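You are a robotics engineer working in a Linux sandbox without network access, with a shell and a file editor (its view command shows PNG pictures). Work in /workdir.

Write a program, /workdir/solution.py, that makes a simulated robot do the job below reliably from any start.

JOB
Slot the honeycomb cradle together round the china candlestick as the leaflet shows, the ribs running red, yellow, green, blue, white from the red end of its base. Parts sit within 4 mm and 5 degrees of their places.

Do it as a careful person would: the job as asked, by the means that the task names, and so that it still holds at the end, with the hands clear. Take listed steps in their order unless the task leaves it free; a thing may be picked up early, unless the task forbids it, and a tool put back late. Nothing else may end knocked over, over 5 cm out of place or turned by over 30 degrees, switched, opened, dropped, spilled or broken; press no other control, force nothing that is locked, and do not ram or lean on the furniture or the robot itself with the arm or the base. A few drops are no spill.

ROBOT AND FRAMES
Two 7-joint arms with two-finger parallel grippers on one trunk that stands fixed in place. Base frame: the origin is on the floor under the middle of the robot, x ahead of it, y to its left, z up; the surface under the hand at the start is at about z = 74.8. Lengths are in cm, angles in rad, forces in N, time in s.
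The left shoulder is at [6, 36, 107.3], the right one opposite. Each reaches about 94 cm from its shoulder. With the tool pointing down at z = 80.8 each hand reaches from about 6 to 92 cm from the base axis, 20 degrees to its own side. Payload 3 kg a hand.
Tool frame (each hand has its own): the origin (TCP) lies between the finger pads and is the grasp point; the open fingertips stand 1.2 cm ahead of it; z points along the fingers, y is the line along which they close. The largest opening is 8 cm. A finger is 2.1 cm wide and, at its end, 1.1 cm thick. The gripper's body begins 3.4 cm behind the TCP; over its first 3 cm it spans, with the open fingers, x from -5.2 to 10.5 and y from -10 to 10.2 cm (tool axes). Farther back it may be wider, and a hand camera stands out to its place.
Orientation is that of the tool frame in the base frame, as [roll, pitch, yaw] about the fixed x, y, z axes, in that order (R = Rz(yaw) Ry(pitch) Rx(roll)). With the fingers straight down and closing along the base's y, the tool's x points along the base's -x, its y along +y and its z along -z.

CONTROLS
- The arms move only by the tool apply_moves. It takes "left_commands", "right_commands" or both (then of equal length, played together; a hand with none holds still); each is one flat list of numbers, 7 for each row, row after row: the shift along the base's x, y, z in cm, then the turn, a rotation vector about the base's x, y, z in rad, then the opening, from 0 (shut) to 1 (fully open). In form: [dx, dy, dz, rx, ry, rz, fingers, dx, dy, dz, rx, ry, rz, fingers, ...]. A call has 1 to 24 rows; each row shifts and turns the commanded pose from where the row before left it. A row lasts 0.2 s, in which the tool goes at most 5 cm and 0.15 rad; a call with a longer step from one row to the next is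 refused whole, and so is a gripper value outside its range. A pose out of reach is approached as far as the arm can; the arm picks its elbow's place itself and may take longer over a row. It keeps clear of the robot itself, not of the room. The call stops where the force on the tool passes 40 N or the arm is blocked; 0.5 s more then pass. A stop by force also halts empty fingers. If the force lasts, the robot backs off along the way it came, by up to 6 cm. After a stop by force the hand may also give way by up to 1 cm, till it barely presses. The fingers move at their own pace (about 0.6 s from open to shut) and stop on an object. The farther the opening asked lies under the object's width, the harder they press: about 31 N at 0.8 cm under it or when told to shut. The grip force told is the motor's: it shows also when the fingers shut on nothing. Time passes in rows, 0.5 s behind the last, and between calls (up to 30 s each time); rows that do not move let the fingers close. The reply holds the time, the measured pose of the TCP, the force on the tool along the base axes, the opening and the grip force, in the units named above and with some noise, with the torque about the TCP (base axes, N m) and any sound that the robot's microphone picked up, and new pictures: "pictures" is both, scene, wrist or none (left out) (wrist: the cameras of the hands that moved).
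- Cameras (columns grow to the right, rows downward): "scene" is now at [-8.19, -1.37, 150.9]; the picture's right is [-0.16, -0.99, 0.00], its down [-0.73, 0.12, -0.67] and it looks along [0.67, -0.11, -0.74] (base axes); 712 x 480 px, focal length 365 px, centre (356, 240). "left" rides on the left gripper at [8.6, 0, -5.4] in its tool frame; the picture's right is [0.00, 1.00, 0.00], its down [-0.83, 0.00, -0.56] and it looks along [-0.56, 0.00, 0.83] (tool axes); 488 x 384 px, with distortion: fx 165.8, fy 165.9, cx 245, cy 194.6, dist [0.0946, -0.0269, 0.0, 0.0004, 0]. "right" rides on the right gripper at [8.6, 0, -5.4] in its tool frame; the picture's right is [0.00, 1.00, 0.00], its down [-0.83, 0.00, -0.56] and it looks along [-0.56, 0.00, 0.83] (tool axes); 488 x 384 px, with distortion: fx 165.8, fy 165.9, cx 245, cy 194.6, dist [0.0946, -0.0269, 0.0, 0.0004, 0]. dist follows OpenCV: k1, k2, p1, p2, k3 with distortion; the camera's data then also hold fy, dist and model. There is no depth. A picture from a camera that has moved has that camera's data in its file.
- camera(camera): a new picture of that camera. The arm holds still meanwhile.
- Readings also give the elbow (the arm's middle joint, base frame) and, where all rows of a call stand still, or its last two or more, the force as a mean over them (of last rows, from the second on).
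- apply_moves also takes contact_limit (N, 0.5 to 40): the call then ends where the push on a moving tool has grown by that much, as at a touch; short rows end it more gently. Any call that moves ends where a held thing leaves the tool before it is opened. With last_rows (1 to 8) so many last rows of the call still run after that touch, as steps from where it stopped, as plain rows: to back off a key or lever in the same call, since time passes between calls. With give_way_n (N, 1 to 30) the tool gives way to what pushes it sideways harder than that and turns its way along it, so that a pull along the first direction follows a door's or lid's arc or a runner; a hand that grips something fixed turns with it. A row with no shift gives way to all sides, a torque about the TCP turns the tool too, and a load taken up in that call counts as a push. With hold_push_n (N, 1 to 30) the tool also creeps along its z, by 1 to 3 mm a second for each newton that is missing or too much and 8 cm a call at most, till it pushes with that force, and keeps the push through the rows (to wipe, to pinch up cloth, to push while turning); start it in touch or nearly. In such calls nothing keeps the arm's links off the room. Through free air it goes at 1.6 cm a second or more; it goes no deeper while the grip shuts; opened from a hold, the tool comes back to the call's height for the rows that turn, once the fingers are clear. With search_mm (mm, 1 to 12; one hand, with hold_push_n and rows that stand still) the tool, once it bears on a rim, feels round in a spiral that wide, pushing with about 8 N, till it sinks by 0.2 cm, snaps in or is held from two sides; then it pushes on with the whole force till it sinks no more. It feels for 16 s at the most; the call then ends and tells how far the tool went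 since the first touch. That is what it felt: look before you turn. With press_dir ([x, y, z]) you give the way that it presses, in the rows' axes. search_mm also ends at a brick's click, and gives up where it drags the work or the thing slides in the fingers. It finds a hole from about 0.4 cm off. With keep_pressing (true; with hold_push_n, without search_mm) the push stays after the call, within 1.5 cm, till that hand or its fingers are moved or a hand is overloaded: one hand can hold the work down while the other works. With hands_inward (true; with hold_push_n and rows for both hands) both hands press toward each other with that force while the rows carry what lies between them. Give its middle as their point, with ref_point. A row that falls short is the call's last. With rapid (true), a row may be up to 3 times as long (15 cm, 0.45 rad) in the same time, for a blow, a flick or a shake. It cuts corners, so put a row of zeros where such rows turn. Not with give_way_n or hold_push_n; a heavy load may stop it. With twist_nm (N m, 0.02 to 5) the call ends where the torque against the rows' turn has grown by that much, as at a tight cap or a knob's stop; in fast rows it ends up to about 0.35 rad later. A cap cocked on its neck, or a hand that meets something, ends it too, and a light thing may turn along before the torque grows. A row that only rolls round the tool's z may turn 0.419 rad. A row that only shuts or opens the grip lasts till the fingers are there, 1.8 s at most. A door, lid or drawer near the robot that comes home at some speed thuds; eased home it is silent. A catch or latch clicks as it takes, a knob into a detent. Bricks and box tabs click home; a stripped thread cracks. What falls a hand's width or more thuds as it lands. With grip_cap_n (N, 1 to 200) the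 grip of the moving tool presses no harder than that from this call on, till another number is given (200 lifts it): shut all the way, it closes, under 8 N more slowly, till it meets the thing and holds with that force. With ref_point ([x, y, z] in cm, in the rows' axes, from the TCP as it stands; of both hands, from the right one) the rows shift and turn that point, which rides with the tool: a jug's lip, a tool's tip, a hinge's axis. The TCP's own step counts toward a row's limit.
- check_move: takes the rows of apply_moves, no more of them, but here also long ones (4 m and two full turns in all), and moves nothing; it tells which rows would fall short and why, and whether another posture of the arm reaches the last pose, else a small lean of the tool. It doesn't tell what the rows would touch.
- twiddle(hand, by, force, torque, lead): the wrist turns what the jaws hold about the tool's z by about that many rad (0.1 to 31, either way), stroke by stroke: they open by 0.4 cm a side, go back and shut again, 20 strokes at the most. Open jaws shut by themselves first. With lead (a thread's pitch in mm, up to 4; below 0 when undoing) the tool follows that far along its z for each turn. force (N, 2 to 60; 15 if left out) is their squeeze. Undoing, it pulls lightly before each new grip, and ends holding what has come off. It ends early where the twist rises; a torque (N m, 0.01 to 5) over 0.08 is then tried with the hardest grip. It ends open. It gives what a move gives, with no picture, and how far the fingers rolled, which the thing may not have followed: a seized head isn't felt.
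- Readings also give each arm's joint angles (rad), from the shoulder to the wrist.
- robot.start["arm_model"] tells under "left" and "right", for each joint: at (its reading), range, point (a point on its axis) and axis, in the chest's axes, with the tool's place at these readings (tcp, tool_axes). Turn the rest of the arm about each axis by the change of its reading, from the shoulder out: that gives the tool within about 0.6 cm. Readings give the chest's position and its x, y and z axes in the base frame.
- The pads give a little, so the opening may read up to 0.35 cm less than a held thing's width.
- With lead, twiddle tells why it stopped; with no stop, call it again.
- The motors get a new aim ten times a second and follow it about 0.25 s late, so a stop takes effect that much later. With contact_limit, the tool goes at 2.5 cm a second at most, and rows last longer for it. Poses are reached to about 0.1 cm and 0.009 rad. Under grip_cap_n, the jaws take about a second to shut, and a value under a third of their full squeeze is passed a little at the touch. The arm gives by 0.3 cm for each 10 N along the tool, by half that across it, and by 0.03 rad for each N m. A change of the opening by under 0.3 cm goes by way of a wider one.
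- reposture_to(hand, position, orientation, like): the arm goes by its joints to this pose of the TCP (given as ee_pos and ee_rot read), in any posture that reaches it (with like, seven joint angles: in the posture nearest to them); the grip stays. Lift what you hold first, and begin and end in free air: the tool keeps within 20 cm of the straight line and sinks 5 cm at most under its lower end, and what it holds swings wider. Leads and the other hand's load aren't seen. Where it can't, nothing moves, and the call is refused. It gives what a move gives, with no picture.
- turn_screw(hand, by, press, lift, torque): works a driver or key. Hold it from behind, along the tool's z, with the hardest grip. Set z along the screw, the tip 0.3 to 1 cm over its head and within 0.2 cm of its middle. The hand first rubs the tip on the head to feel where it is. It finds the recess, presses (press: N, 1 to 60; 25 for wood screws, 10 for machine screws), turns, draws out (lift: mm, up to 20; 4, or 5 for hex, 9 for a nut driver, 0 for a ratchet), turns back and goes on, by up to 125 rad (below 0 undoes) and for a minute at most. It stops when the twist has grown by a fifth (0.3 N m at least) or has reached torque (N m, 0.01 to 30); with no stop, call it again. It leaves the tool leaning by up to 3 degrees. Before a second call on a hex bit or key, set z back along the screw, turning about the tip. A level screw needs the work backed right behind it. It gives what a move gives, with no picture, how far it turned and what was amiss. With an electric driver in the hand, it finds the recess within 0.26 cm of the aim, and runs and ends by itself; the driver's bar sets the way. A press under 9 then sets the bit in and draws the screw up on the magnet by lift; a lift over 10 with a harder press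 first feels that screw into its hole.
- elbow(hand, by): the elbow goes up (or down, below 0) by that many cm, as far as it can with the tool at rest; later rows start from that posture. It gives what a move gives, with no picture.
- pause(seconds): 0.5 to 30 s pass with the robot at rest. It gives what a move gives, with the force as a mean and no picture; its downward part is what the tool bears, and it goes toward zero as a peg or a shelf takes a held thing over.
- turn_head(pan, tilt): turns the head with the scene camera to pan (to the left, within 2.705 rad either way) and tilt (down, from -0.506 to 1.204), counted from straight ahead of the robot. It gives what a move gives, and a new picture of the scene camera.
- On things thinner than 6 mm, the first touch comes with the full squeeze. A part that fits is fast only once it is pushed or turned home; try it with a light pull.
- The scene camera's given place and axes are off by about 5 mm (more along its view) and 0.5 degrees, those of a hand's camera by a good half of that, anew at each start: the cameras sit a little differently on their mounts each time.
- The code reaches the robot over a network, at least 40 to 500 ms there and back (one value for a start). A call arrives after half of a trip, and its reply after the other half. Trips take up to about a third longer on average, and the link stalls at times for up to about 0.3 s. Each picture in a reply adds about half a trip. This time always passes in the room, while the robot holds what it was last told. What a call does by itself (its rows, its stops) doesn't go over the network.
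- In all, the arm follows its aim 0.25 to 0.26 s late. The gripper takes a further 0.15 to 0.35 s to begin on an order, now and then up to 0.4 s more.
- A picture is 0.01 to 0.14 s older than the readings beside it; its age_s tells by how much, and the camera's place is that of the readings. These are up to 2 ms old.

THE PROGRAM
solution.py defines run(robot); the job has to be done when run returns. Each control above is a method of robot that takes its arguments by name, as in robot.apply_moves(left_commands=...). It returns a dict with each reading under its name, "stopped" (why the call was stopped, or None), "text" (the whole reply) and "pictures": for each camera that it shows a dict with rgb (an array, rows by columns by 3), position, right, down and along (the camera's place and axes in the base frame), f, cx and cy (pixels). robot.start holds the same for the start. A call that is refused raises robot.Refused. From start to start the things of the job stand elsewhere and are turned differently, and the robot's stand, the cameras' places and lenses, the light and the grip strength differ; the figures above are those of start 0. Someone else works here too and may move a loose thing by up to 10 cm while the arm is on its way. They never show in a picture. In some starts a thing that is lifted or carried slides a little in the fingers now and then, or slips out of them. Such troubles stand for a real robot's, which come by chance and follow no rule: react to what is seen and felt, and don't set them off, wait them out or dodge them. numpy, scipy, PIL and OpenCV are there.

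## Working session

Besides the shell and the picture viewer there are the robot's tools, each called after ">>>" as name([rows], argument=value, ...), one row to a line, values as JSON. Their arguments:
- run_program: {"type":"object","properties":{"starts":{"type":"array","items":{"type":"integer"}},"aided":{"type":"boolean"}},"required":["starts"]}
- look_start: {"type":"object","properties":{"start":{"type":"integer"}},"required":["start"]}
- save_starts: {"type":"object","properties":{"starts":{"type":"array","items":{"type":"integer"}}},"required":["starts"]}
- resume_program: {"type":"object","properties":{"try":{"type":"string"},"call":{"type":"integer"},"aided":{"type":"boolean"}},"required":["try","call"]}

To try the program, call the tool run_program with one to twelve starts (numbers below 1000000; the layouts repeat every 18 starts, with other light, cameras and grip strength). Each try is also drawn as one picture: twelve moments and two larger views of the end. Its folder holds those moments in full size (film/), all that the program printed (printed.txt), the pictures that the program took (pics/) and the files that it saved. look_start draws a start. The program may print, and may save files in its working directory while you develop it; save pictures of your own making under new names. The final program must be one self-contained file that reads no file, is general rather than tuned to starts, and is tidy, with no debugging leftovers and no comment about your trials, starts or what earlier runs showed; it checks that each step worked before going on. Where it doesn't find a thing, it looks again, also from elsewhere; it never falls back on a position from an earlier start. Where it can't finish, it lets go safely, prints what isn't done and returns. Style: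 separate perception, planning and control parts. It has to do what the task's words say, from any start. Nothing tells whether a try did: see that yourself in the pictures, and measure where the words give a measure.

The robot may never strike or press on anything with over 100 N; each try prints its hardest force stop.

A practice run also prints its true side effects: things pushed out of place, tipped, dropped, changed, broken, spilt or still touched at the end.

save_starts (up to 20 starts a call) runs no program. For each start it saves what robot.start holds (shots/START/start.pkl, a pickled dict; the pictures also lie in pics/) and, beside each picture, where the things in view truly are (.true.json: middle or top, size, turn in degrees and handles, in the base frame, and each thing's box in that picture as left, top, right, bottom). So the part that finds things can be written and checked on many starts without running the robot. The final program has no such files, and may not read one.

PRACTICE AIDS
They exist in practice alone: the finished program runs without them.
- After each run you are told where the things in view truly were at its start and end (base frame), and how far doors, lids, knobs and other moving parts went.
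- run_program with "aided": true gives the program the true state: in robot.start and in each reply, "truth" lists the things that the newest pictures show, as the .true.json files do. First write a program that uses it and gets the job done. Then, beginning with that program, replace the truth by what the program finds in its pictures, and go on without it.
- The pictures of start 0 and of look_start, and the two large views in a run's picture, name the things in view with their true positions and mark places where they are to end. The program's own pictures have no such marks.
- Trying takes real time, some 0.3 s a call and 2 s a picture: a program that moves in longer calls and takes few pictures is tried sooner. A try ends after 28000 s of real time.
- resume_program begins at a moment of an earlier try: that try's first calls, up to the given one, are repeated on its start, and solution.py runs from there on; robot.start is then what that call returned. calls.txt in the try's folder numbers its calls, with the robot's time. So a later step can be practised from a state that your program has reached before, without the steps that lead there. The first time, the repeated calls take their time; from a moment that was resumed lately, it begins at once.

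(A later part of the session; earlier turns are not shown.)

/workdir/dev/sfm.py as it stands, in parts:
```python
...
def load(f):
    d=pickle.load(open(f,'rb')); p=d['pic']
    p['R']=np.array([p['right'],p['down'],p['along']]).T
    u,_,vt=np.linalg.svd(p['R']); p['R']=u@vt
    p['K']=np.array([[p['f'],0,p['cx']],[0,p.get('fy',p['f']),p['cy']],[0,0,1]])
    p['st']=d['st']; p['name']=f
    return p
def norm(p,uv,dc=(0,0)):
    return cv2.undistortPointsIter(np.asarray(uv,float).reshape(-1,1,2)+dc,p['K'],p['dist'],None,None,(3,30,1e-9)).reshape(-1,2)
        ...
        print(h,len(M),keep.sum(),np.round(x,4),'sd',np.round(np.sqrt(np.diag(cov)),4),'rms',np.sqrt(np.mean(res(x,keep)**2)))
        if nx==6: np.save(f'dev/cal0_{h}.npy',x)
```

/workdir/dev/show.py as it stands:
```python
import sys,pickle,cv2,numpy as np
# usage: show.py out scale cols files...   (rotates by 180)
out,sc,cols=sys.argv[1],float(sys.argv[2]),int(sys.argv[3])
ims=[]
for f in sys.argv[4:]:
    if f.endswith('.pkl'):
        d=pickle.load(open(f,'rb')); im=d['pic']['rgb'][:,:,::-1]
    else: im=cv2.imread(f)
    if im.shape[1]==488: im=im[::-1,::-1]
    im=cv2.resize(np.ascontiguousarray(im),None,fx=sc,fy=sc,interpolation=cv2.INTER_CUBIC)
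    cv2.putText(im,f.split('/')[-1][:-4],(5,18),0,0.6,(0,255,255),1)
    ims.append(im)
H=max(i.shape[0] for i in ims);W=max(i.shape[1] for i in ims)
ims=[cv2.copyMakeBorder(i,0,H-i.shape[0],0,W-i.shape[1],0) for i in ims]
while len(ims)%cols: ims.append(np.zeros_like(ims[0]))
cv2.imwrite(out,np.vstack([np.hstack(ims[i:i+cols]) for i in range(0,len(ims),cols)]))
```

```bash
cd /workdir; cat > dev/t1.py <<'EOF'
import sys; sys.path.insert(0,'dev')
from sfm import *
for h in ['right','left']:
    P=[load(f) for f in sorted(glob.glob(f'runs/003_start0/{h[0]}[0-9]*.pkl'))]
    A=[];B=[]
    for p in P:
        Rt=Rot.from_euler('xyz',p['st'][h+'_ee_rot']).as_matrix(); t=np.array(p['st'][h+'_ee_pos'])
        A.append(np.c_[Rt,np.eye(3)]);B.append(p['position']-t)
    A=np.vstack(A);B=np.concatenate(B)
    x=np.linalg.lstsq(A,B,rcond=None)[0]; print(h,x.round(3),'res',np.std(A@x-B))
    rv=np.array([Rot.from_matrix(Rot.from_euler('xyz',p['st'][h+'_ee_rot']).as_matrix().T@p['R']).as_rotvec() for p in P]); print(rv.mean(0),rv.std(0))
# across starts
for s in range(18):
    d=pickle.load(open(f'shots/{s}/start.pkl','rb'))
    o=[]
    for h in ['left','right']:
        p=d['pictures'][h]; Rt=Rot.from_euler('xyz',d[h+'_ee_rot']).as_matrix(); t=np.array(d[h+'_ee_pos'])
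        am=d['arm_model'][h]; tc=np.array(d['chest position'])+np.array(d['chest axes']).T@np.array(am['tcp'])
        o.append(f"{np.round(Rt.T@(p['position']-t),2)} {np.round(Rt.T@p['along'],3)} f{p['f']} {p['cx']} {p['cy']} k{p['dist'][:2]} {p['rgb'].shape[:2]} tcp{t} {np.round(tc-t,2)}")
    print(s,o[0]); print('  ',o[1], d['left_ee_rot'],d['right_ee_rot'])
EOF
python3 dev/t1.py
```

```text
right [ 8.628e+00  6.000e-03 -5.422e+00  1.200e-02 -1.280e-01  1.140e-01] res 0.015780277064319035
[-0.46871934 -0.46759075  1.51905686] [0.00084156 0.00084253 0.00077658]
left [ 8.603  0.009 -5.343  0.087 -0.073  0.109] res 0.015485884553584774
[-0.46866192 -0.46769541  1.51969433] [0.00097642 0.00083332 0.00053935]
0 [ 8.5  -0.08 -5.42] [-0.563  0.001  0.827] f165.8 245.0 194.6 k[ 0.0946 -0.0269] (384, 488) tcp[ 57.25  20.02 108.67] [ 0.01  0.   -0.02]
   [ 8.6  -0.13 -5.53] [-0.563  0.002  0.827] f165.8 245.0 194.6 k[ 0.0946 -0.0269] (384, 488) tcp[ 53.03 -27.77 104.1 ] [0.01 0.   0.  ] [3.141, 0.0, -3.142] [3.142, 0.0, -3.141]
1 [ 8.51 -0.12 -5.51] [-0.564 -0.     0.826] f165.8 245.0 194.6 k[ 0.0946 -0.0269] (384, 488) tcp[50.23 67.14 99.18] [0.   0.   0.01]
   [ 8.64 -0.15 -5.57] [-0.563 -0.001  0.826] f165.8 245.0 194.6 k[ 0.0946 -0.0269] (384, 488) tcp[ 48.41 -23.83 106.29] [-0.   -0.    0.01] [-3.141, 0.0, 3.141] [3.141, 0.0, 3.142]
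2 [ 8.6  -0.11 -5.52] [-0.561  0.001  0.828] f165.8 245.0 194.6 k[ 0.0946 -0.0269] (384, 488) tcp[ 64.37  17.14 107.11] [-0.01  0.02  0.02]
   [ 8.73 -0.11 -5.56] [-0.561 -0.     0.828] f165.8 245.0 194.6 k[ 0.0946 -0.0269] (384, 488) tcp[ 52.89 -32.56 104.88] [-0.02 -0.01 -0.01] [-3.142, 0.0, 3.141] [3.141, 0.0, -3.142]
3 [ 8.73 -0.02 -5.47] [-0.563  0.     0.827] f165.8 245.0 194.6 k[ 0.0946 -0.0269] (384, 488) tcp[50.79 22.67 99.81] [-0.03  0.   -0.02]
   [ 8.69  0.04 -5.51] [-0.563 -0.     0.826] f165.8 245.0 194.6 k[ 0.0946 -0.0269] (384, 488) tcp[ 67.38 -17.82 107.8 ] [-0.01 -0.01 -0.02] [3.141, 0.0, 3.141] [3.141, 0.0, -3.142]
4 [ 8.6  -0.13 -5.5 ] [-0.562 -0.     0.827] f165.8 245.0 194.6 k[ 0.0946 -0.0269] (384, 488) tcp[ 52.71  24.76 103.77] [0.   0.01 0.  ]
   [ 8.72 -0.12 -5.56] [-0.562 -0.002  0.827] f165.8 245.0 194.6 k[ 0.0946 -0.0269] (384, 488) tcp[ 61.57 -31.49  98.66] [-0.01  0.01  0.  ] [-3.141, 0.0, -3.141] [3.141, 0.0, 3.142]
5 [ 8.7  -0.1  -5.48] [-0.563 -0.001  0.826] f165.8 245.0 194.6 k[ 0.0946 -0.0269] (384, 488) tcp[56.64 14.92 98.65] [0.   0.   0.01]
   [ 8.75  0.02 -5.55] [-0.563 -0.001  0.826] f165.8 245.0 194.6 k[ 0.0946 -0.0269] (384, 488) tcp[ 56.59 -28.89 104.87] [0.   0.02 0.01] [3.141, 0.0, -3.141] [-3.142, 0.0, -3.141]
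6 [ 8.61 -0.13 -5.5 ] [-0.563 -0.002  0.826] f165.8 245.0 194.6 k[ 0.0946 -0.0269] (384, 488) tcp[ 57.81  22.51 103.87] [-0.02 -0.01  0.01]
   [ 8.72 -0.11 -5.57] [-0.564 -0.001  0.826] f165.8 245.0 194.6 k[ 0.0946 -0.0269] (384, 488) tcp[ 49.52 -24.1  100.64] [-0.02 -0.    0.02] [3.141, 0.0, 3.142] [-3.142, 0.0, 3.141]
7 [ 8.75  0.02 -5.52] [-0.563 -0.001  0.827] f165.8 245.0 194.6 k[ 0.0946 -0.0269] (384, 488) tcp[ 50.56  21.94 103.4 ] [-0.02 -0.    0.03]
   [ 8.7   0.11 -5.55] [-0.562 -0.     0.827] f165.8 245.0 194.6 k[ 0.0946 -0.0269] (384, 488) tcp[ 57.07 -31.14 107.83] [0.   0.01 0.  ] [-3.142, 0.0, -3.141] [3.142, 0.0, -3.141]
8 [ 8.64  0.12 -5.47] [-0.561 -0.     0.828] f165.8 245.0 194.6 k[ 0.0946 -0.0269] (384, 488) tcp[ 63.14  17.27 108.29] [ 0.01  0.02 -0.01]
   [ 8.57  0.11 -5.55] [-0.561 -0.001  0.828] f165.8 245.0 194.6 k[ 0.0946 -0.0269] (384, 488) tcp[ 49.84 -25.61 107.86] [0.01 0.01 0.  ] [-3.142, 0.0, 3.141] [-3.142, 0.0, -3.141]
9 [ 8.55 -0.07 -5.49] [-0.563 -0.     0.827] f165.8 245.0 194.6 k[ 0.0946 -0.0269] (384, 488) tcp[ 59.63  14.52 100.5 ] [-0.02  0.01  0.  ]
   [ 8.6  -0.11 -5.53] [-0.563  0.     0.826] f165.8 245.0 194.6 k[ 0.0946 -0.0269] (384, 488) tcp[ 58.51 -31.2  104.19] [ 0.    0.02 -0.01] [-3.141, 0.0, -3.14] [3.142, 0.0, -3.14]
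10 [ 8.55  0.07 -5.48] [-0.563  0.     0.827] f165.8 245.0 194.6 k[ 0.0946 -0.0269] (384, 488) tcp[ 53.9   34.82 105.37] [0.01 0.   0.  ]
   [ 8.51  0.01 -5.52] [-0.563  0.002  0.827] f165.8 245.0 194.6 k[ 0.0946 -0.0269] (384, 488) tcp[ 50.51 -21.67 108.75] [-0.01 -0.01  0.01] [3.141, 0.0, -3.142] [-3.141, 0.0, 3.141]
11 [ 8.58  0.02 -5.43] [-0.563 -0.001  0.826] f165.8 245.0 194.6 k[ 0.0946 -0.0269] (384, 488) tcp[ 47.98  26.91 106.61] [ 0.02 -0.   -0.01]
   [ 8.52 -0.01 -5.51] [-0.563 -0.002  0.826] f165.8 245.0 194.6 k[ 0.0946 -0.0269] (384, 488) tcp[ 55.37 -21.73 104.99] [0.01 0.01 0.  ] [-3.142, 0.0, -3.142] [-3.141, 0.0, -3.14]
12 [ 8.56 -0.12 -5.5 ] [-0.562 -0.     0.827] f165.8 245.0 194.6 k[ 0.0946 -0.0269] (384, 488) tcp[ 48.03  70.08 102.19] [-0.02 -0.01 -0.03]
   [ 8.67 -0.13 -5.57] [-0.563 -0.     0.827] f165.8 245.0 194.6 k[ 0.0946 -0.0269] (384, 488) tcp[ 48.07 -23.37 107.46] [-0.01 -0.   -0.01] [-3.141, 0.0, 3.142] [3.142, 0.0, -3.141]
13 [ 8.55  0.07 -5.46] [-0.562 -0.     0.827] f165.8 245.0 194.6 k[ 0.0946 -0.0269] (384, 488) tcp[ 59.72  15.16 107.28] [ 0.   -0.01  0.01]
   [ 8.5   0.   -5.53] [-0.562  0.     0.827] f165.8 245.0 194.6 k[ 0.0946 -0.0269] (384, 488) tcp[ 57.74 -27.91 109.4 ] [0.   0.01 0.01] [3.142, 0.0, 3.141] [-3.141, 0.0, 3.141]
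14 [ 8.54 -0.02 -5.48] [-0.563  0.001  0.826] f165.8 245.0 194.6 k[ 0.0946 -0.0269] (384, 488) tcp[ 58.35  19.71 106.29] [ 0.   -0.01  0.  ]
   [ 8.56 -0.08 -5.53] [-0.563  0.001  0.827] f165.8 245.0 194.6 k[ 0.0946 -0.0269] (384, 488) tcp[ 52.07 -30.65 108.44] [0.01 0.01 0.01] [-3.141, 0.0, -3.141] [3.142, 0.0, -3.141]
15 [ 8.67 -0.1  -5.48] [-0.562 -0.002  0.827] f165.8 245.0 194.6 k[ 0.0946 -0.0269] (384, 488) tcp[ 56.52  28.39 109.  ] [-0.01 -0.02  0.  ]
   [ 8.7  -0.04 -5.49] [-0.562 -0.001  0.827] f165.8 245.0 194.6 k[ 0.0946 -0.0269] (384, 488) tcp[ 54.55 -18.49 105.17] [ 0.02 -0.01  0.  ] [-3.142, 0.0, -3.141] [3.142, 0.0, -3.14]
16 [ 8.48 -0.05 -5.53] [-0.561  0.001  0.828] f165.8 245.0 194.6 k[ 0.0946 -0.0269] (384, 488) tcp[ 49.31  30.66 107.5 ] [-0.   -0.01  0.  ]
   [ 8.53 -0.15 -5.55] [-0.561 -0.001  0.828] f165.8 245.0 194.6 k[ 0.0946 -0.0269] (384, 488) tcp[ 63.3  -18.68 106.41] [-0.   -0.   -0.02] [3.142, 0.0, -3.142] [3.141, 0.0, -3.141]
17 [ 8.72 -0.03 -5.47] [-0.563 -0.001  0.827] f165.8 245.0 194.6 k[ 0.0946 -0.0269] (384, 488) tcp[ 59.58  28.96 102.07] [-0.01 -0.01  0.02]
   [ 8.73  0.01 -5.53] [-0.563  0.001  0.826] f165.8 245.0 194.6 k[ 0.0946 -0.0269] (384, 488) tcp[ 56.96 -18.99 108.6 ] [-0.   -0.03  0.01] [3.141, 0.0, 3.142] [3.142, 0.0, 3.142]
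```

```bash
cd /workdir; R=runs/003_start0; python3 dev/show.py v/a.png 2 2 $R/r03*.pkl $R/r06*.pkl $R/r09*.pkl $R/r12*.pkl;  python3 dev/show.py v/c.png 2 2 $R/l34*.pkl $R/l37*.pkl $R/l38*.pkl $R/l26*.pkl
```

```text
(no output)
```

View /workdir/v/a.png

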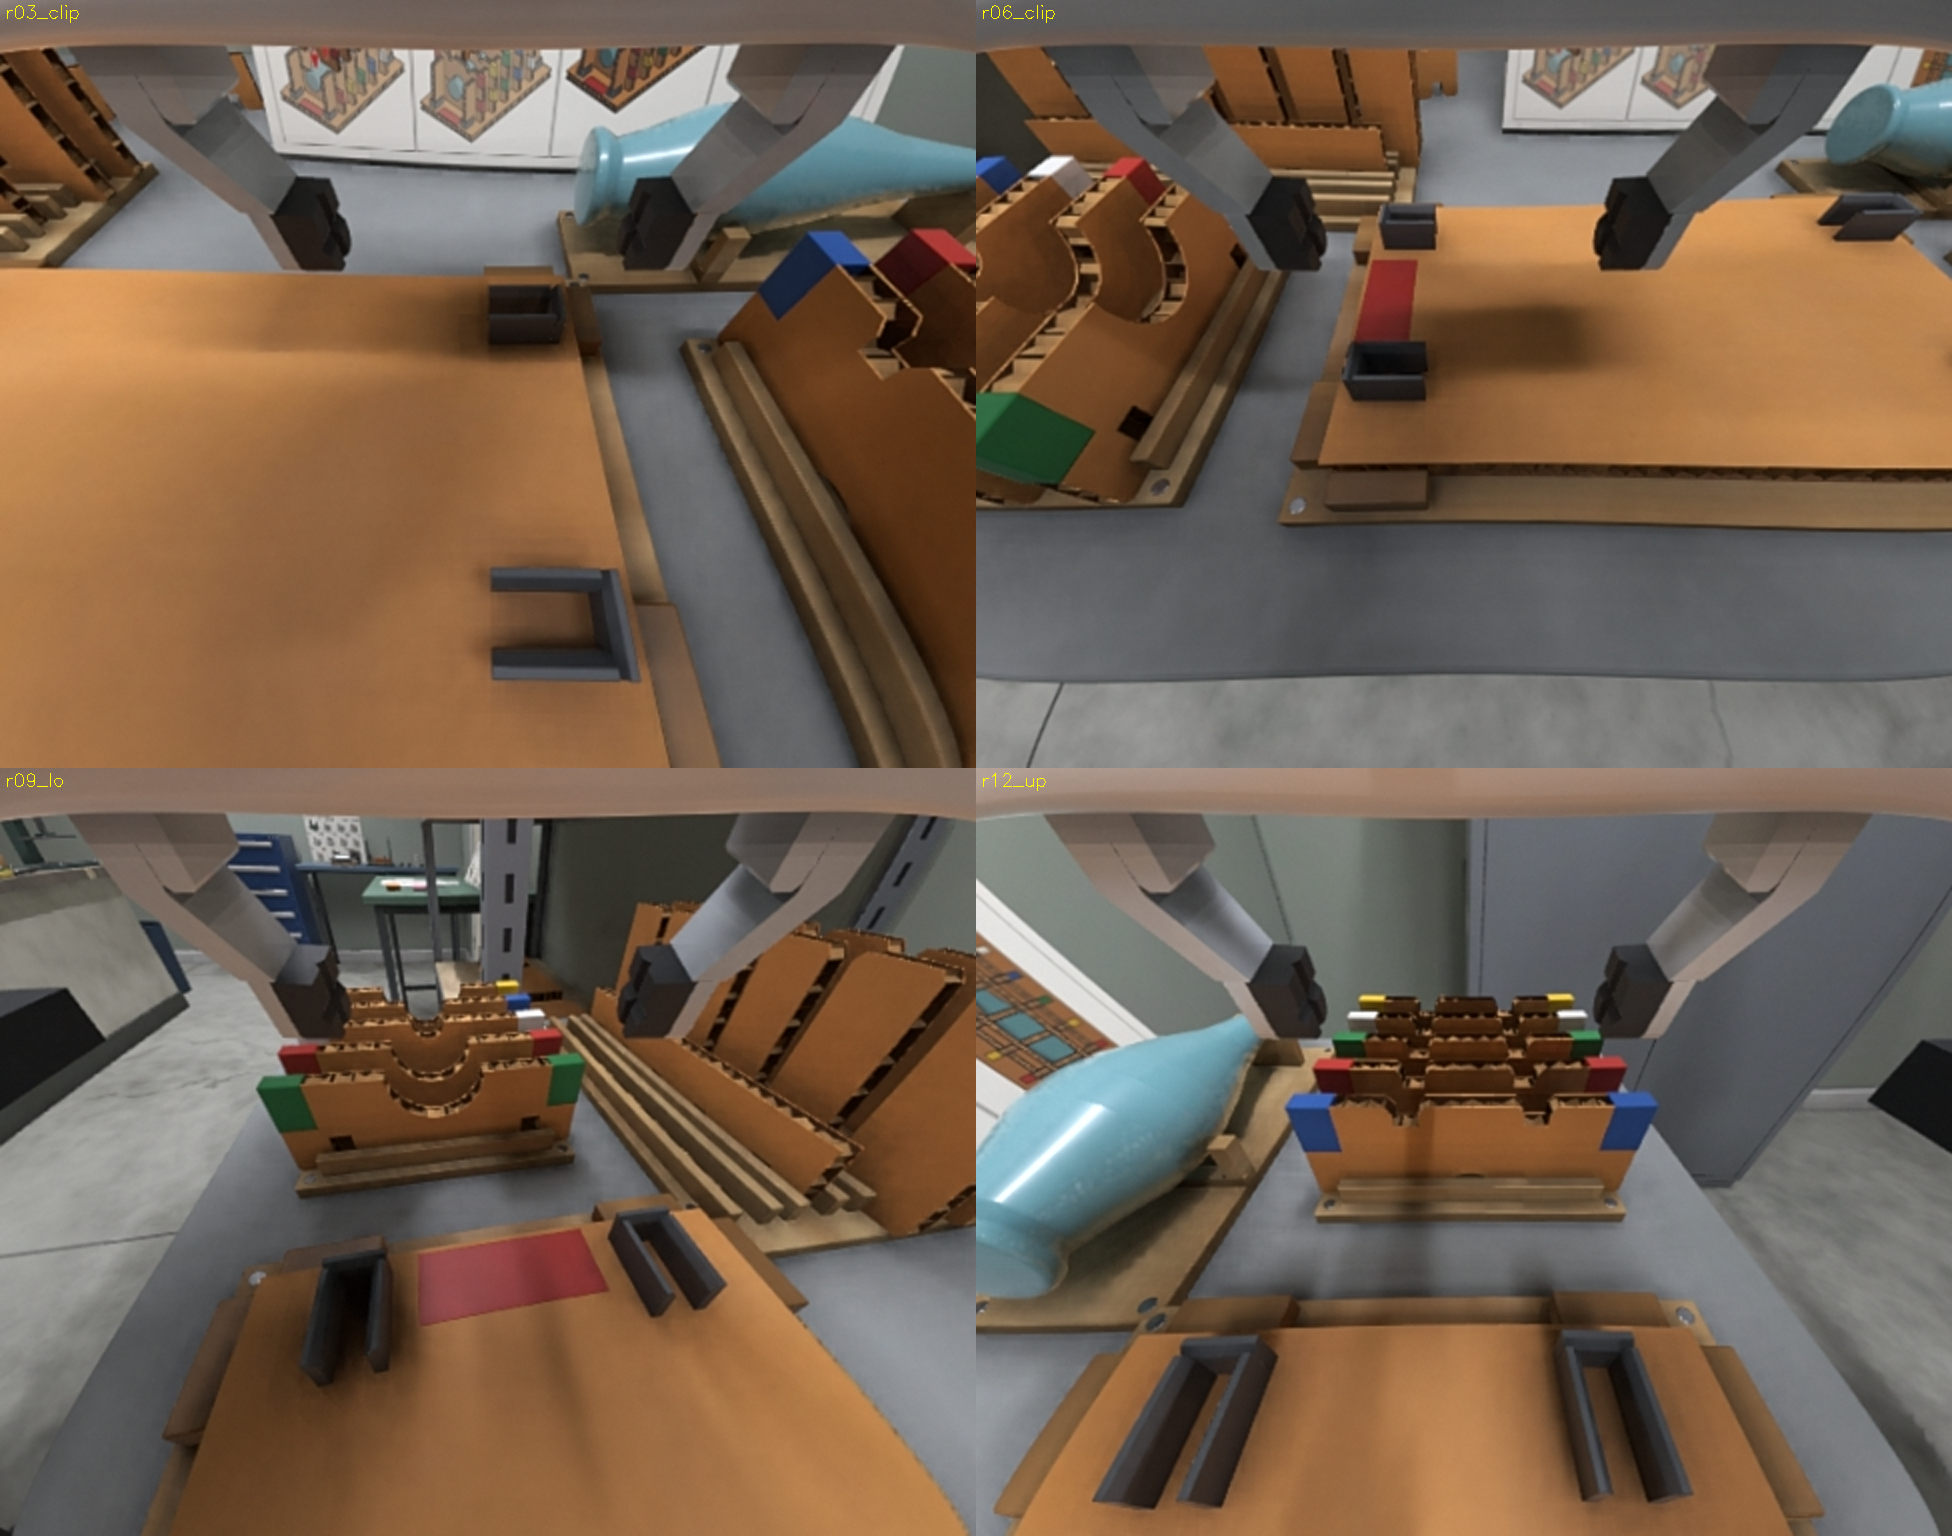

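View /workdir/v/c.png

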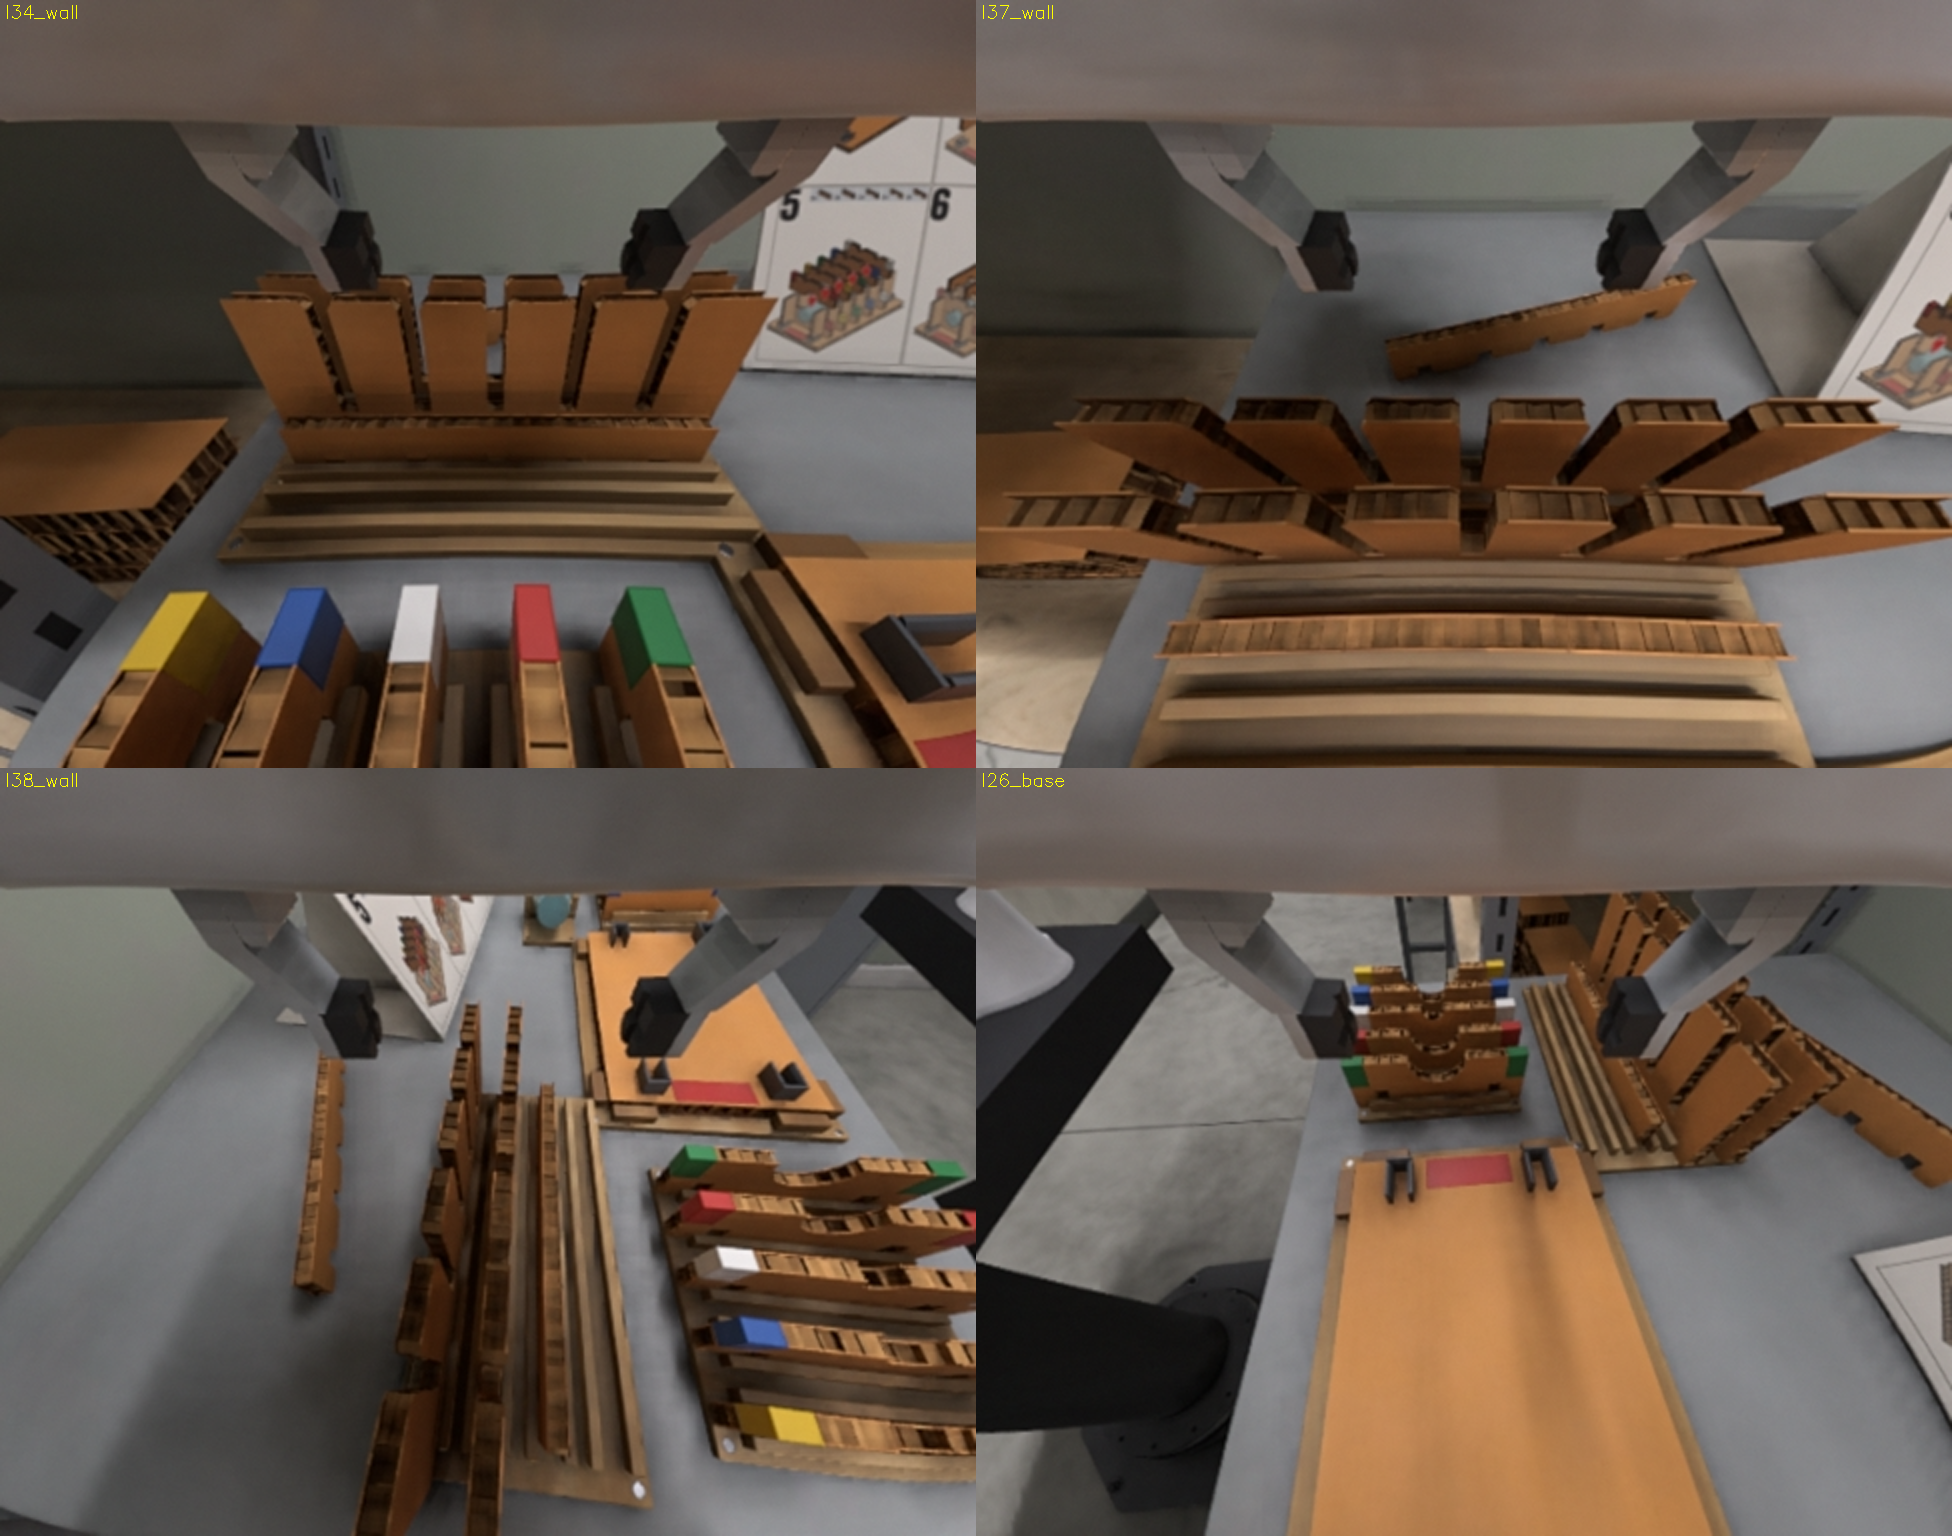

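```bash
cd /workdir; cat > dev/ortho.py <<'EOF'
import sys; sys.path.insert(0,'dev')
from sfm import *
def cal(p,x):
    q=dict(p); q['T']=p['position']+p['R']@x[:3]; q['R']=p['R']@Rot.from_rotvec(x[3:6]).as_matrix(); return q
def get(name,run='003_start0'):
    f=glob.glob(f'runs/{run}/{name}*.pkl')[0]; h='left' if name[0]=='l' else 'right'
    return cal(load(f),np.load(f'dev/cal0_{h}.npy'))
def proj(p,X):
    X=np.asarray(X,float); c=(X.reshape(-1,3)-p['T'])@p['R']
    n=c[:,:2]/c[:,2:]; r2=(n**2).sum(1,keepdims=True); k1,k2,p1,p2,k3=p['dist']
    x,y=n[:,:1],n[:,1:]
    d=n*(1+k1*r2+k2*r2**2)+np.c_[2*p1*x*y+p2*(r2+2*x*x),p1*(r2+2*y*y)+2*p2*x*y]
    uv=d*[p['f'],p['fy']]+[p['cx'],p['cy']]
    uv[(c[:,2]<0.1)|(r2[:,0]>3.0)]=-1e4
    return uv.reshape(X.shape[:-1]+(2,))
def ortho(p,O,U,V,ur,vr,s=50,gain=1.0,grid=True):
    u=ur[0]+(np.arange(int((ur[1]-ur[0])*s))+0.5)/s; v=vr[1]-(np.arange(int((vr[1]-vr[0])*s))+0.5)/s
    X=np.array(O,float)+u[None,:,None]*np.array(U,float)+v[:,None,None]*np.array(V,float)
    m=proj(p,X).astype(np.float32)
    im=cv2.remap(p['rgb'][:,:,::-1].copy(),m[...,0],m[...,1],cv2.INTER_CUBIC)
    im=(255*np.clip(im/255*gain,0,1)**0.8).astype(np.uint8)
    if grid:
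        for a in range(int(np.ceil(ur[0])),int(ur[1])+1):
            x=int((a-ur[0])*s); cv2.putText(im,str(a),(x+2,12),0,0.4,(0,255,255),1)
            for b in np.arange(np.ceil(vr[0]),vr[1]+.01):
                y=int((vr[1]-b)*s); cv2.drawMarker(im,(x,y),(255,255,0),cv2.MARKER_CROSS,7,1)
        for b in range(int(np.ceil(vr[0])),int(vr[1])+1): cv2.putText(im,str(b),(2,int((vr[1]-b)*s)-2),0,0.4,(0,255,255),1)
    return im
def stack(ims,cols=1):
    H=max(i.shape[0] for i in ims);W=max(i.shape[1] for i in ims)
    ims=[cv2.copyMakeBorder(i,0,H-i.shape[0]+3,0,W-i.shape[1]+3,0) for i in ims]
    while len(ims)%cols: ims.append(np.zeros_like(ims[0]))
    return np.vstack([np.hstack(ims[i:i+cols]) for i in range(0,len(ims),cols)])
EOF
cat > dev/t2.py <<'EOF'
import sys; sys.path.insert(0,'dev')
from ortho import *
a=ortho(get('l34'),[75.0,16.5,74.8],[0,-1,0],[0,0,1],(-14,14),(0,10),50)
b=ortho(get('r09'),[56.5,11.9,74.8],[1,0,0],[0,0,1],(-8.5,8.5),(-1,6),50)
c=ortho(get('r12'),[56.5,-30.9,74.8],[-1,0,0],[0,0,1],(-8.5,8.5),(-1,6),50)
n=np.array([np.cos(np.radians(17)),np.sin(np.radians(17)),0])
d=ortho(get('l37'),np.array([89.9,11.2,74.0])-0.5*n,[n[1],-n[0],0],[0,0,1],(-14,14),(-1,5),50,gain=1.5)
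cv2.imwrite('v/a.png',np.vstack([stack([a]),stack([d])]))
cv2.imwrite('v/b.png',stack([b,c],2))
EOF
python3 dev/t2.py
```

```text
(no output)
```

View /workdir/v/a.png

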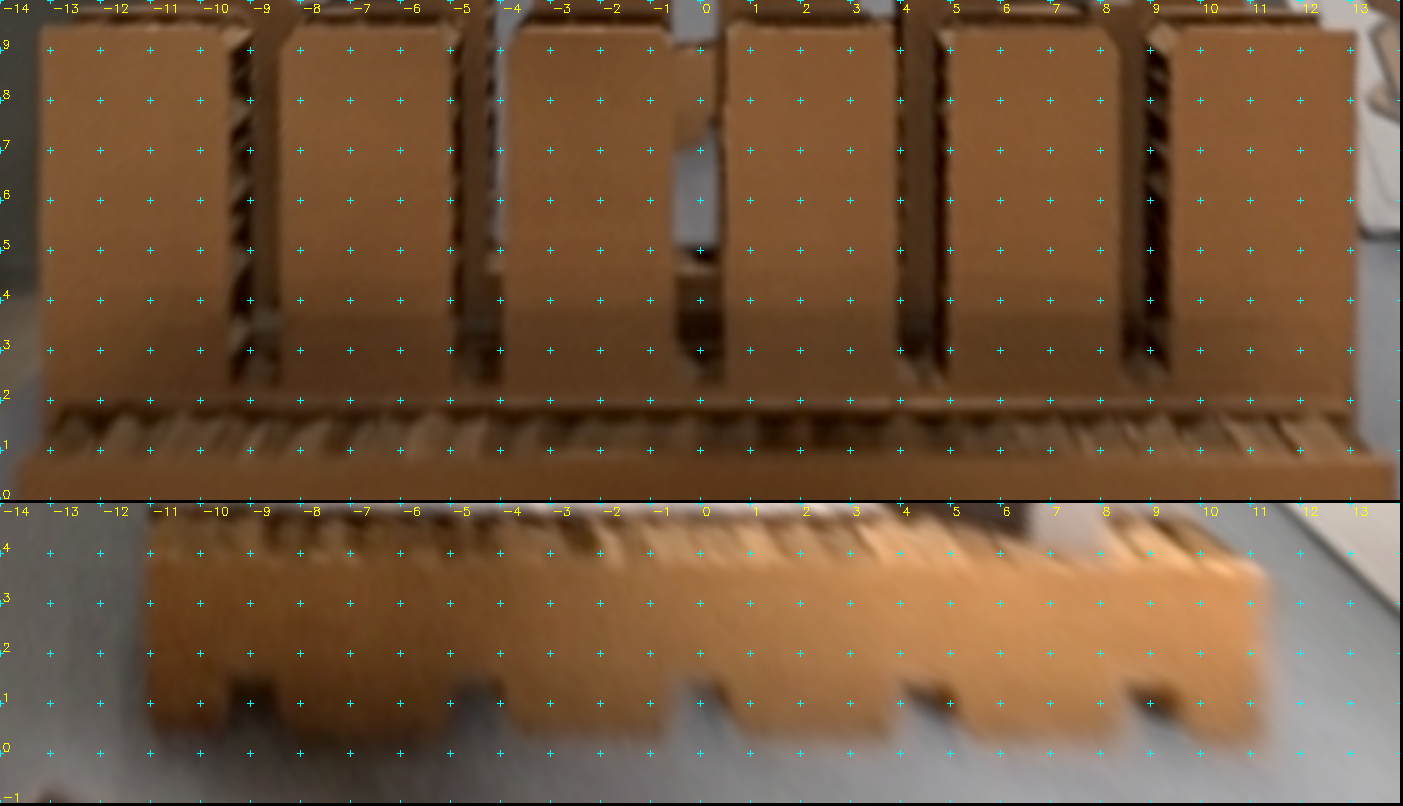

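View /workdir/v/b.png

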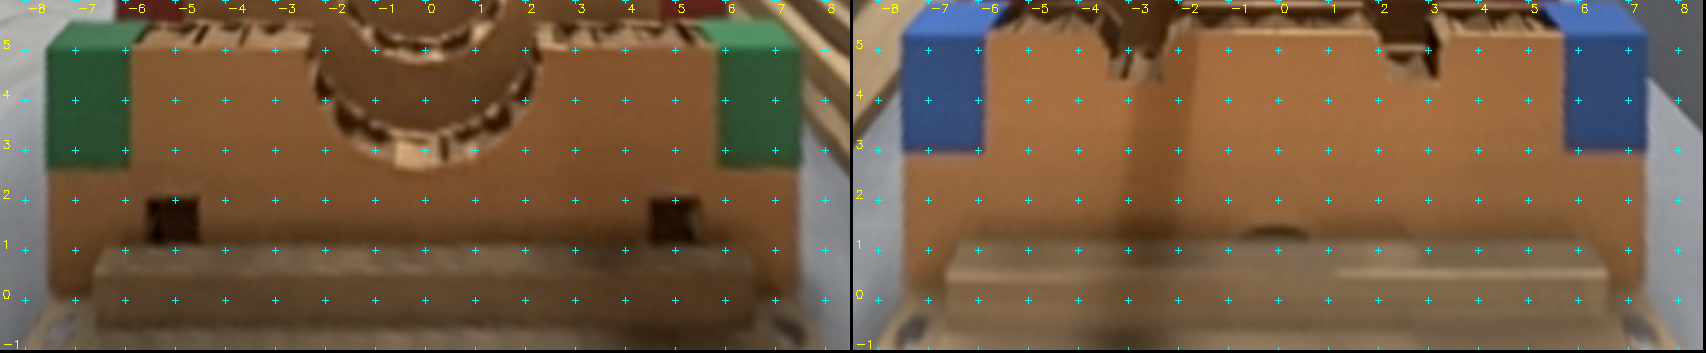

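```bash
cd /workdir; cat > dev/t2.py <<'EOF'
import sys; sys.path.insert(0,'dev')
from ortho import *
# base: u along -y, v along +x
a=ortho(get('r03'),[58.3,-9.5,77.9],[0,-1,0],[1,0,0],(8,16),(-9,9),45,gain=1.2)
b=ortho(get('r04'),[58.3,-9.5,76.4],[0,-1,0],[1,0,0],(8,17),(-11,7),45,gain=1.2)
c=ortho(get('r05'),[58.3,-9.5,76.4],[0,-1,0],[1,0,0],(-17,-8),(-9,9),45,gain=1.2)
d=ortho(get('l37'),[75.5,16.5,76.0],[0,-1,0],[1,0,0],(6,14),(-10,8),45,gain=1.2)
cv2.imwrite('v/a.png',stack([a,b,c,d],4))
EOF
python3 dev/t2.py
```

```text
(no output)
```

View /workdir/v/a.png

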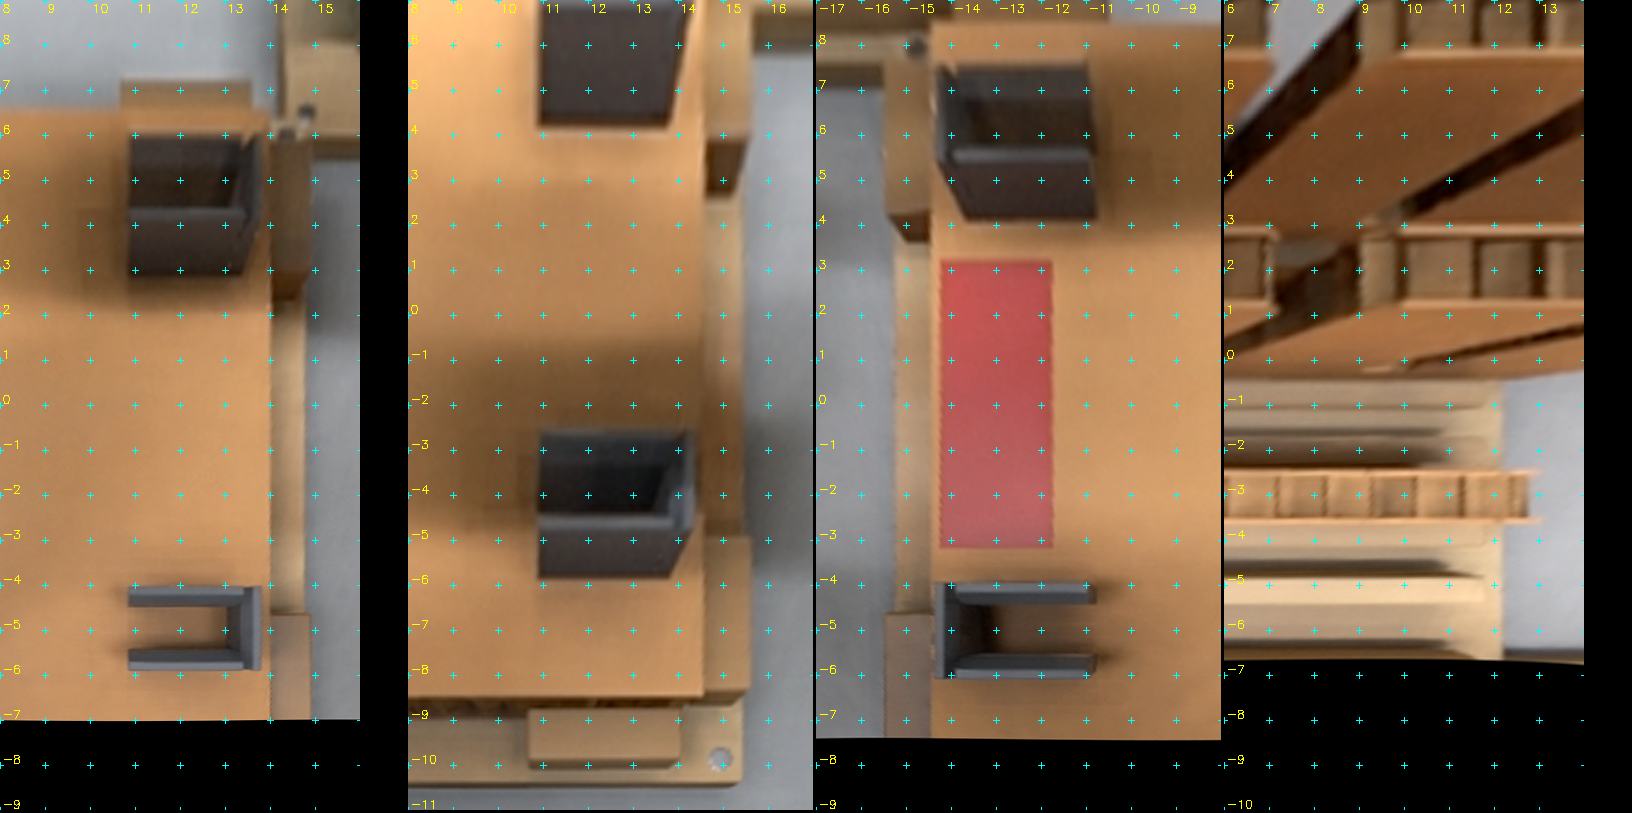

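```bash
cd /workdir; cat > dev/t2.py <<'EOF'
import sys; sys.path.insert(0,'dev')
from ortho import *
ims=[]
for n in ['r17','r18']:
    p=get(n); O=np.array([71.5,-36.7,78.3]); U=np.array([0,-1.,0]); w=O-p['T']; w-=U*(w@U); D=np.linalg.norm(w); w/=D; V=np.cross(w,U)
    if V[2]<0 and V[0]<0: V=-V
    im=ortho(p,O,U,V,(-13,13),(-3.6,3.6),55); ims.append(im)
    raw=ortho(p,O,U,V,(-13,13),(-4,4),20,grid=False).astype(float)
    m=((raw[...,0]+raw[...,1])/2-raw[...,2])/(raw.sum(2)/3+10)>0.17
    out=[]
    for u in np.arange(-12,12.1,0.5):
        col=np.nonzero(m[:,int((u+13)*20)])[0]
        if len(col): 
            hi=4-col.min()/20; lo=4-(col.max()+1)/20; hw=(hi-lo)/2
            out.append((float(u),round(float(hw/np.sqrt(1+hw**2/D**2)),2),round(float(hi+lo)/2,2)))
    print(D,out)
# leaflet plan view
p=cal(load('runs/002_start0/leaf2.pkl'),np.load('dev/cal0_right.npy'))
c=np.array([[1535,1206],[1641,1211],[1657,1416],[1540,1404]],float)-[976,768]
c=(c+0.5)/2-0.5; c=np.array([487,383])-c
n=norm(p,c); H=cv2.getPerspectiveTransform(np.float32([[14.5,8.5],[14.5,-8.5],[-14.5,-8.5],[-14.5,8.5]]),np.float32(n))
q=dict(p); q['R']=H.T; q['T']=np.array([0,0,-1.]); 
if (np.array([0,0,1.])@q['R'])[2]<0: q['R']=-q['R']
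ims.append(ortho(q,[0,0,0],[1,0,0],[0,1,0],(-15,15),(-9,9),47))
cv2.imwrite('v/a.png',stack(ims,1))
EOF
python3 dev/t2.py
```

```text
16.744986021761047 [(-12.0, 1.77, 0.12), (-11.5, 1.77, 0.18), (-11.0, 1.37, 0.53), (-10.5, 1.3, 0.3), (-10.0, 1.37, 0.28), (-9.5, 1.4, 0.35), (-9.0, 1.42, 0.33), (-8.5, 1.74, 0.3), (-8.0, 1.89, 0.15), (-7.5, 2.21, 0.13), (-7.0, 2.35, 0.12), (-6.5, 2.38, 0.05), (-6.0, 2.4, 0.02), (-5.5, 2.5, 0.18), (-5.0, 2.4, 0.33), (-4.5, 2.45, 0.27), (-4.0, 2.47, 0.2), (-3.5, 2.5, 0.12), (-3.0, 2.47, 0.1), (-2.5, 2.28, 0.05), (-2.0, 2.16, 0.12), (-1.5, 2.13, 0.05), (-1.0, 2.08, 0.1), (-0.5, 2.01, 0.12), (0.0, 1.89, 0.15), (0.5, 1.84, 0.2), (1.0, 1.74, 0.2), (1.5, 1.57, 0.17), (2.0, 1.47, 0.18), (2.5, 1.35, 0.15), (3.0, 1.27, 0.12), (3.5, 1.17, 0.12), (4.0, 1.12, 0.12), (4.5, 1.07, 0.12), (5.0, 1.0, 0.1), (5.5, 0.97, 0.13), (6.0, 0.92, 0.12), (6.5, 0.87, 0.12), (7.0, 0.8, 0.1), (7.5, 0.77, 0.12), (8.0, 0.72, 0.13), (8.5, 0.75, 0.15), (9.0, 0.75, 0.15), (9.5, 0.87, 0.17), (10.0, 1.15, 0.25), (10.5, 1.37, 0.12), (11.0, 1.44, 0.1), (11.5, 1.47, 0.13), (12.0, 1.44, 0.1)]
22.215287312948 [(-12.0, 1.7, 0.05), (-11.5, 1.94, 0.05), (-11.0, 1.82, 0.07), (-10.5, 1.55, 0.15), (-10.0, 1.6, 0.05), (-9.5, 1.65, 0.1), (-9.0, 1.77, 0.07), (-8.5, 1.92, 0.08), (-8.0, 2.09, 0.05), (-7.5, 2.24, 0.05), (-7.0, 2.39, 0.05), (-6.5, 2.53, 0.05), (-6.0, 2.61, 0.08), (-5.5, 2.66, 0.08), (-5.0, 2.68, 0.1), (-4.5, 2.61, 0.08), (-4.0, 2.63, 0.05), (-3.5, 2.63, 0.05), (-3.0, 2.58, 0.1), (-2.5, 2.48, 0.1), (-2.0, 2.41, 0.12), (-1.5, 2.29, 0.1), (-1.0, 2.19, 0.1), (-0.5, 2.09, 0.1), (0.0, 2.02, 0.12), (0.5, 1.82, 0.07), (1.0, 1.72, 0.07), (1.5, 1.6, 0.05), (2.0, 1.47, 0.07), (2.5, 1.35, 0.05), (3.0, 1.27, 0.07), (3.5, 1.17, 0.08), (4.0, 1.12, 0.08), (4.5, 1.05, 0.05), (5.0, 0.95, 0.05),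 (5.5, 0.95, 0.05), (6.0, 0.9, 0.05), (6.5, 0.85, 0.05), (7.0, 0.82, 0.03), (7.5, 0.77, 0.02), (8.0, 0.75, 0.05), (8.5, 0.77, 0.02), (9.0, 0.82, 0.03), (9.5, 0.87, 0.08), (10.0, 1.2, 0.15), (10.5, 1.4, 0.05), (11.0, 1.47, 0.07), (11.5, 1.5, 0.05), (12.0, 1.27, 0.07)]
```

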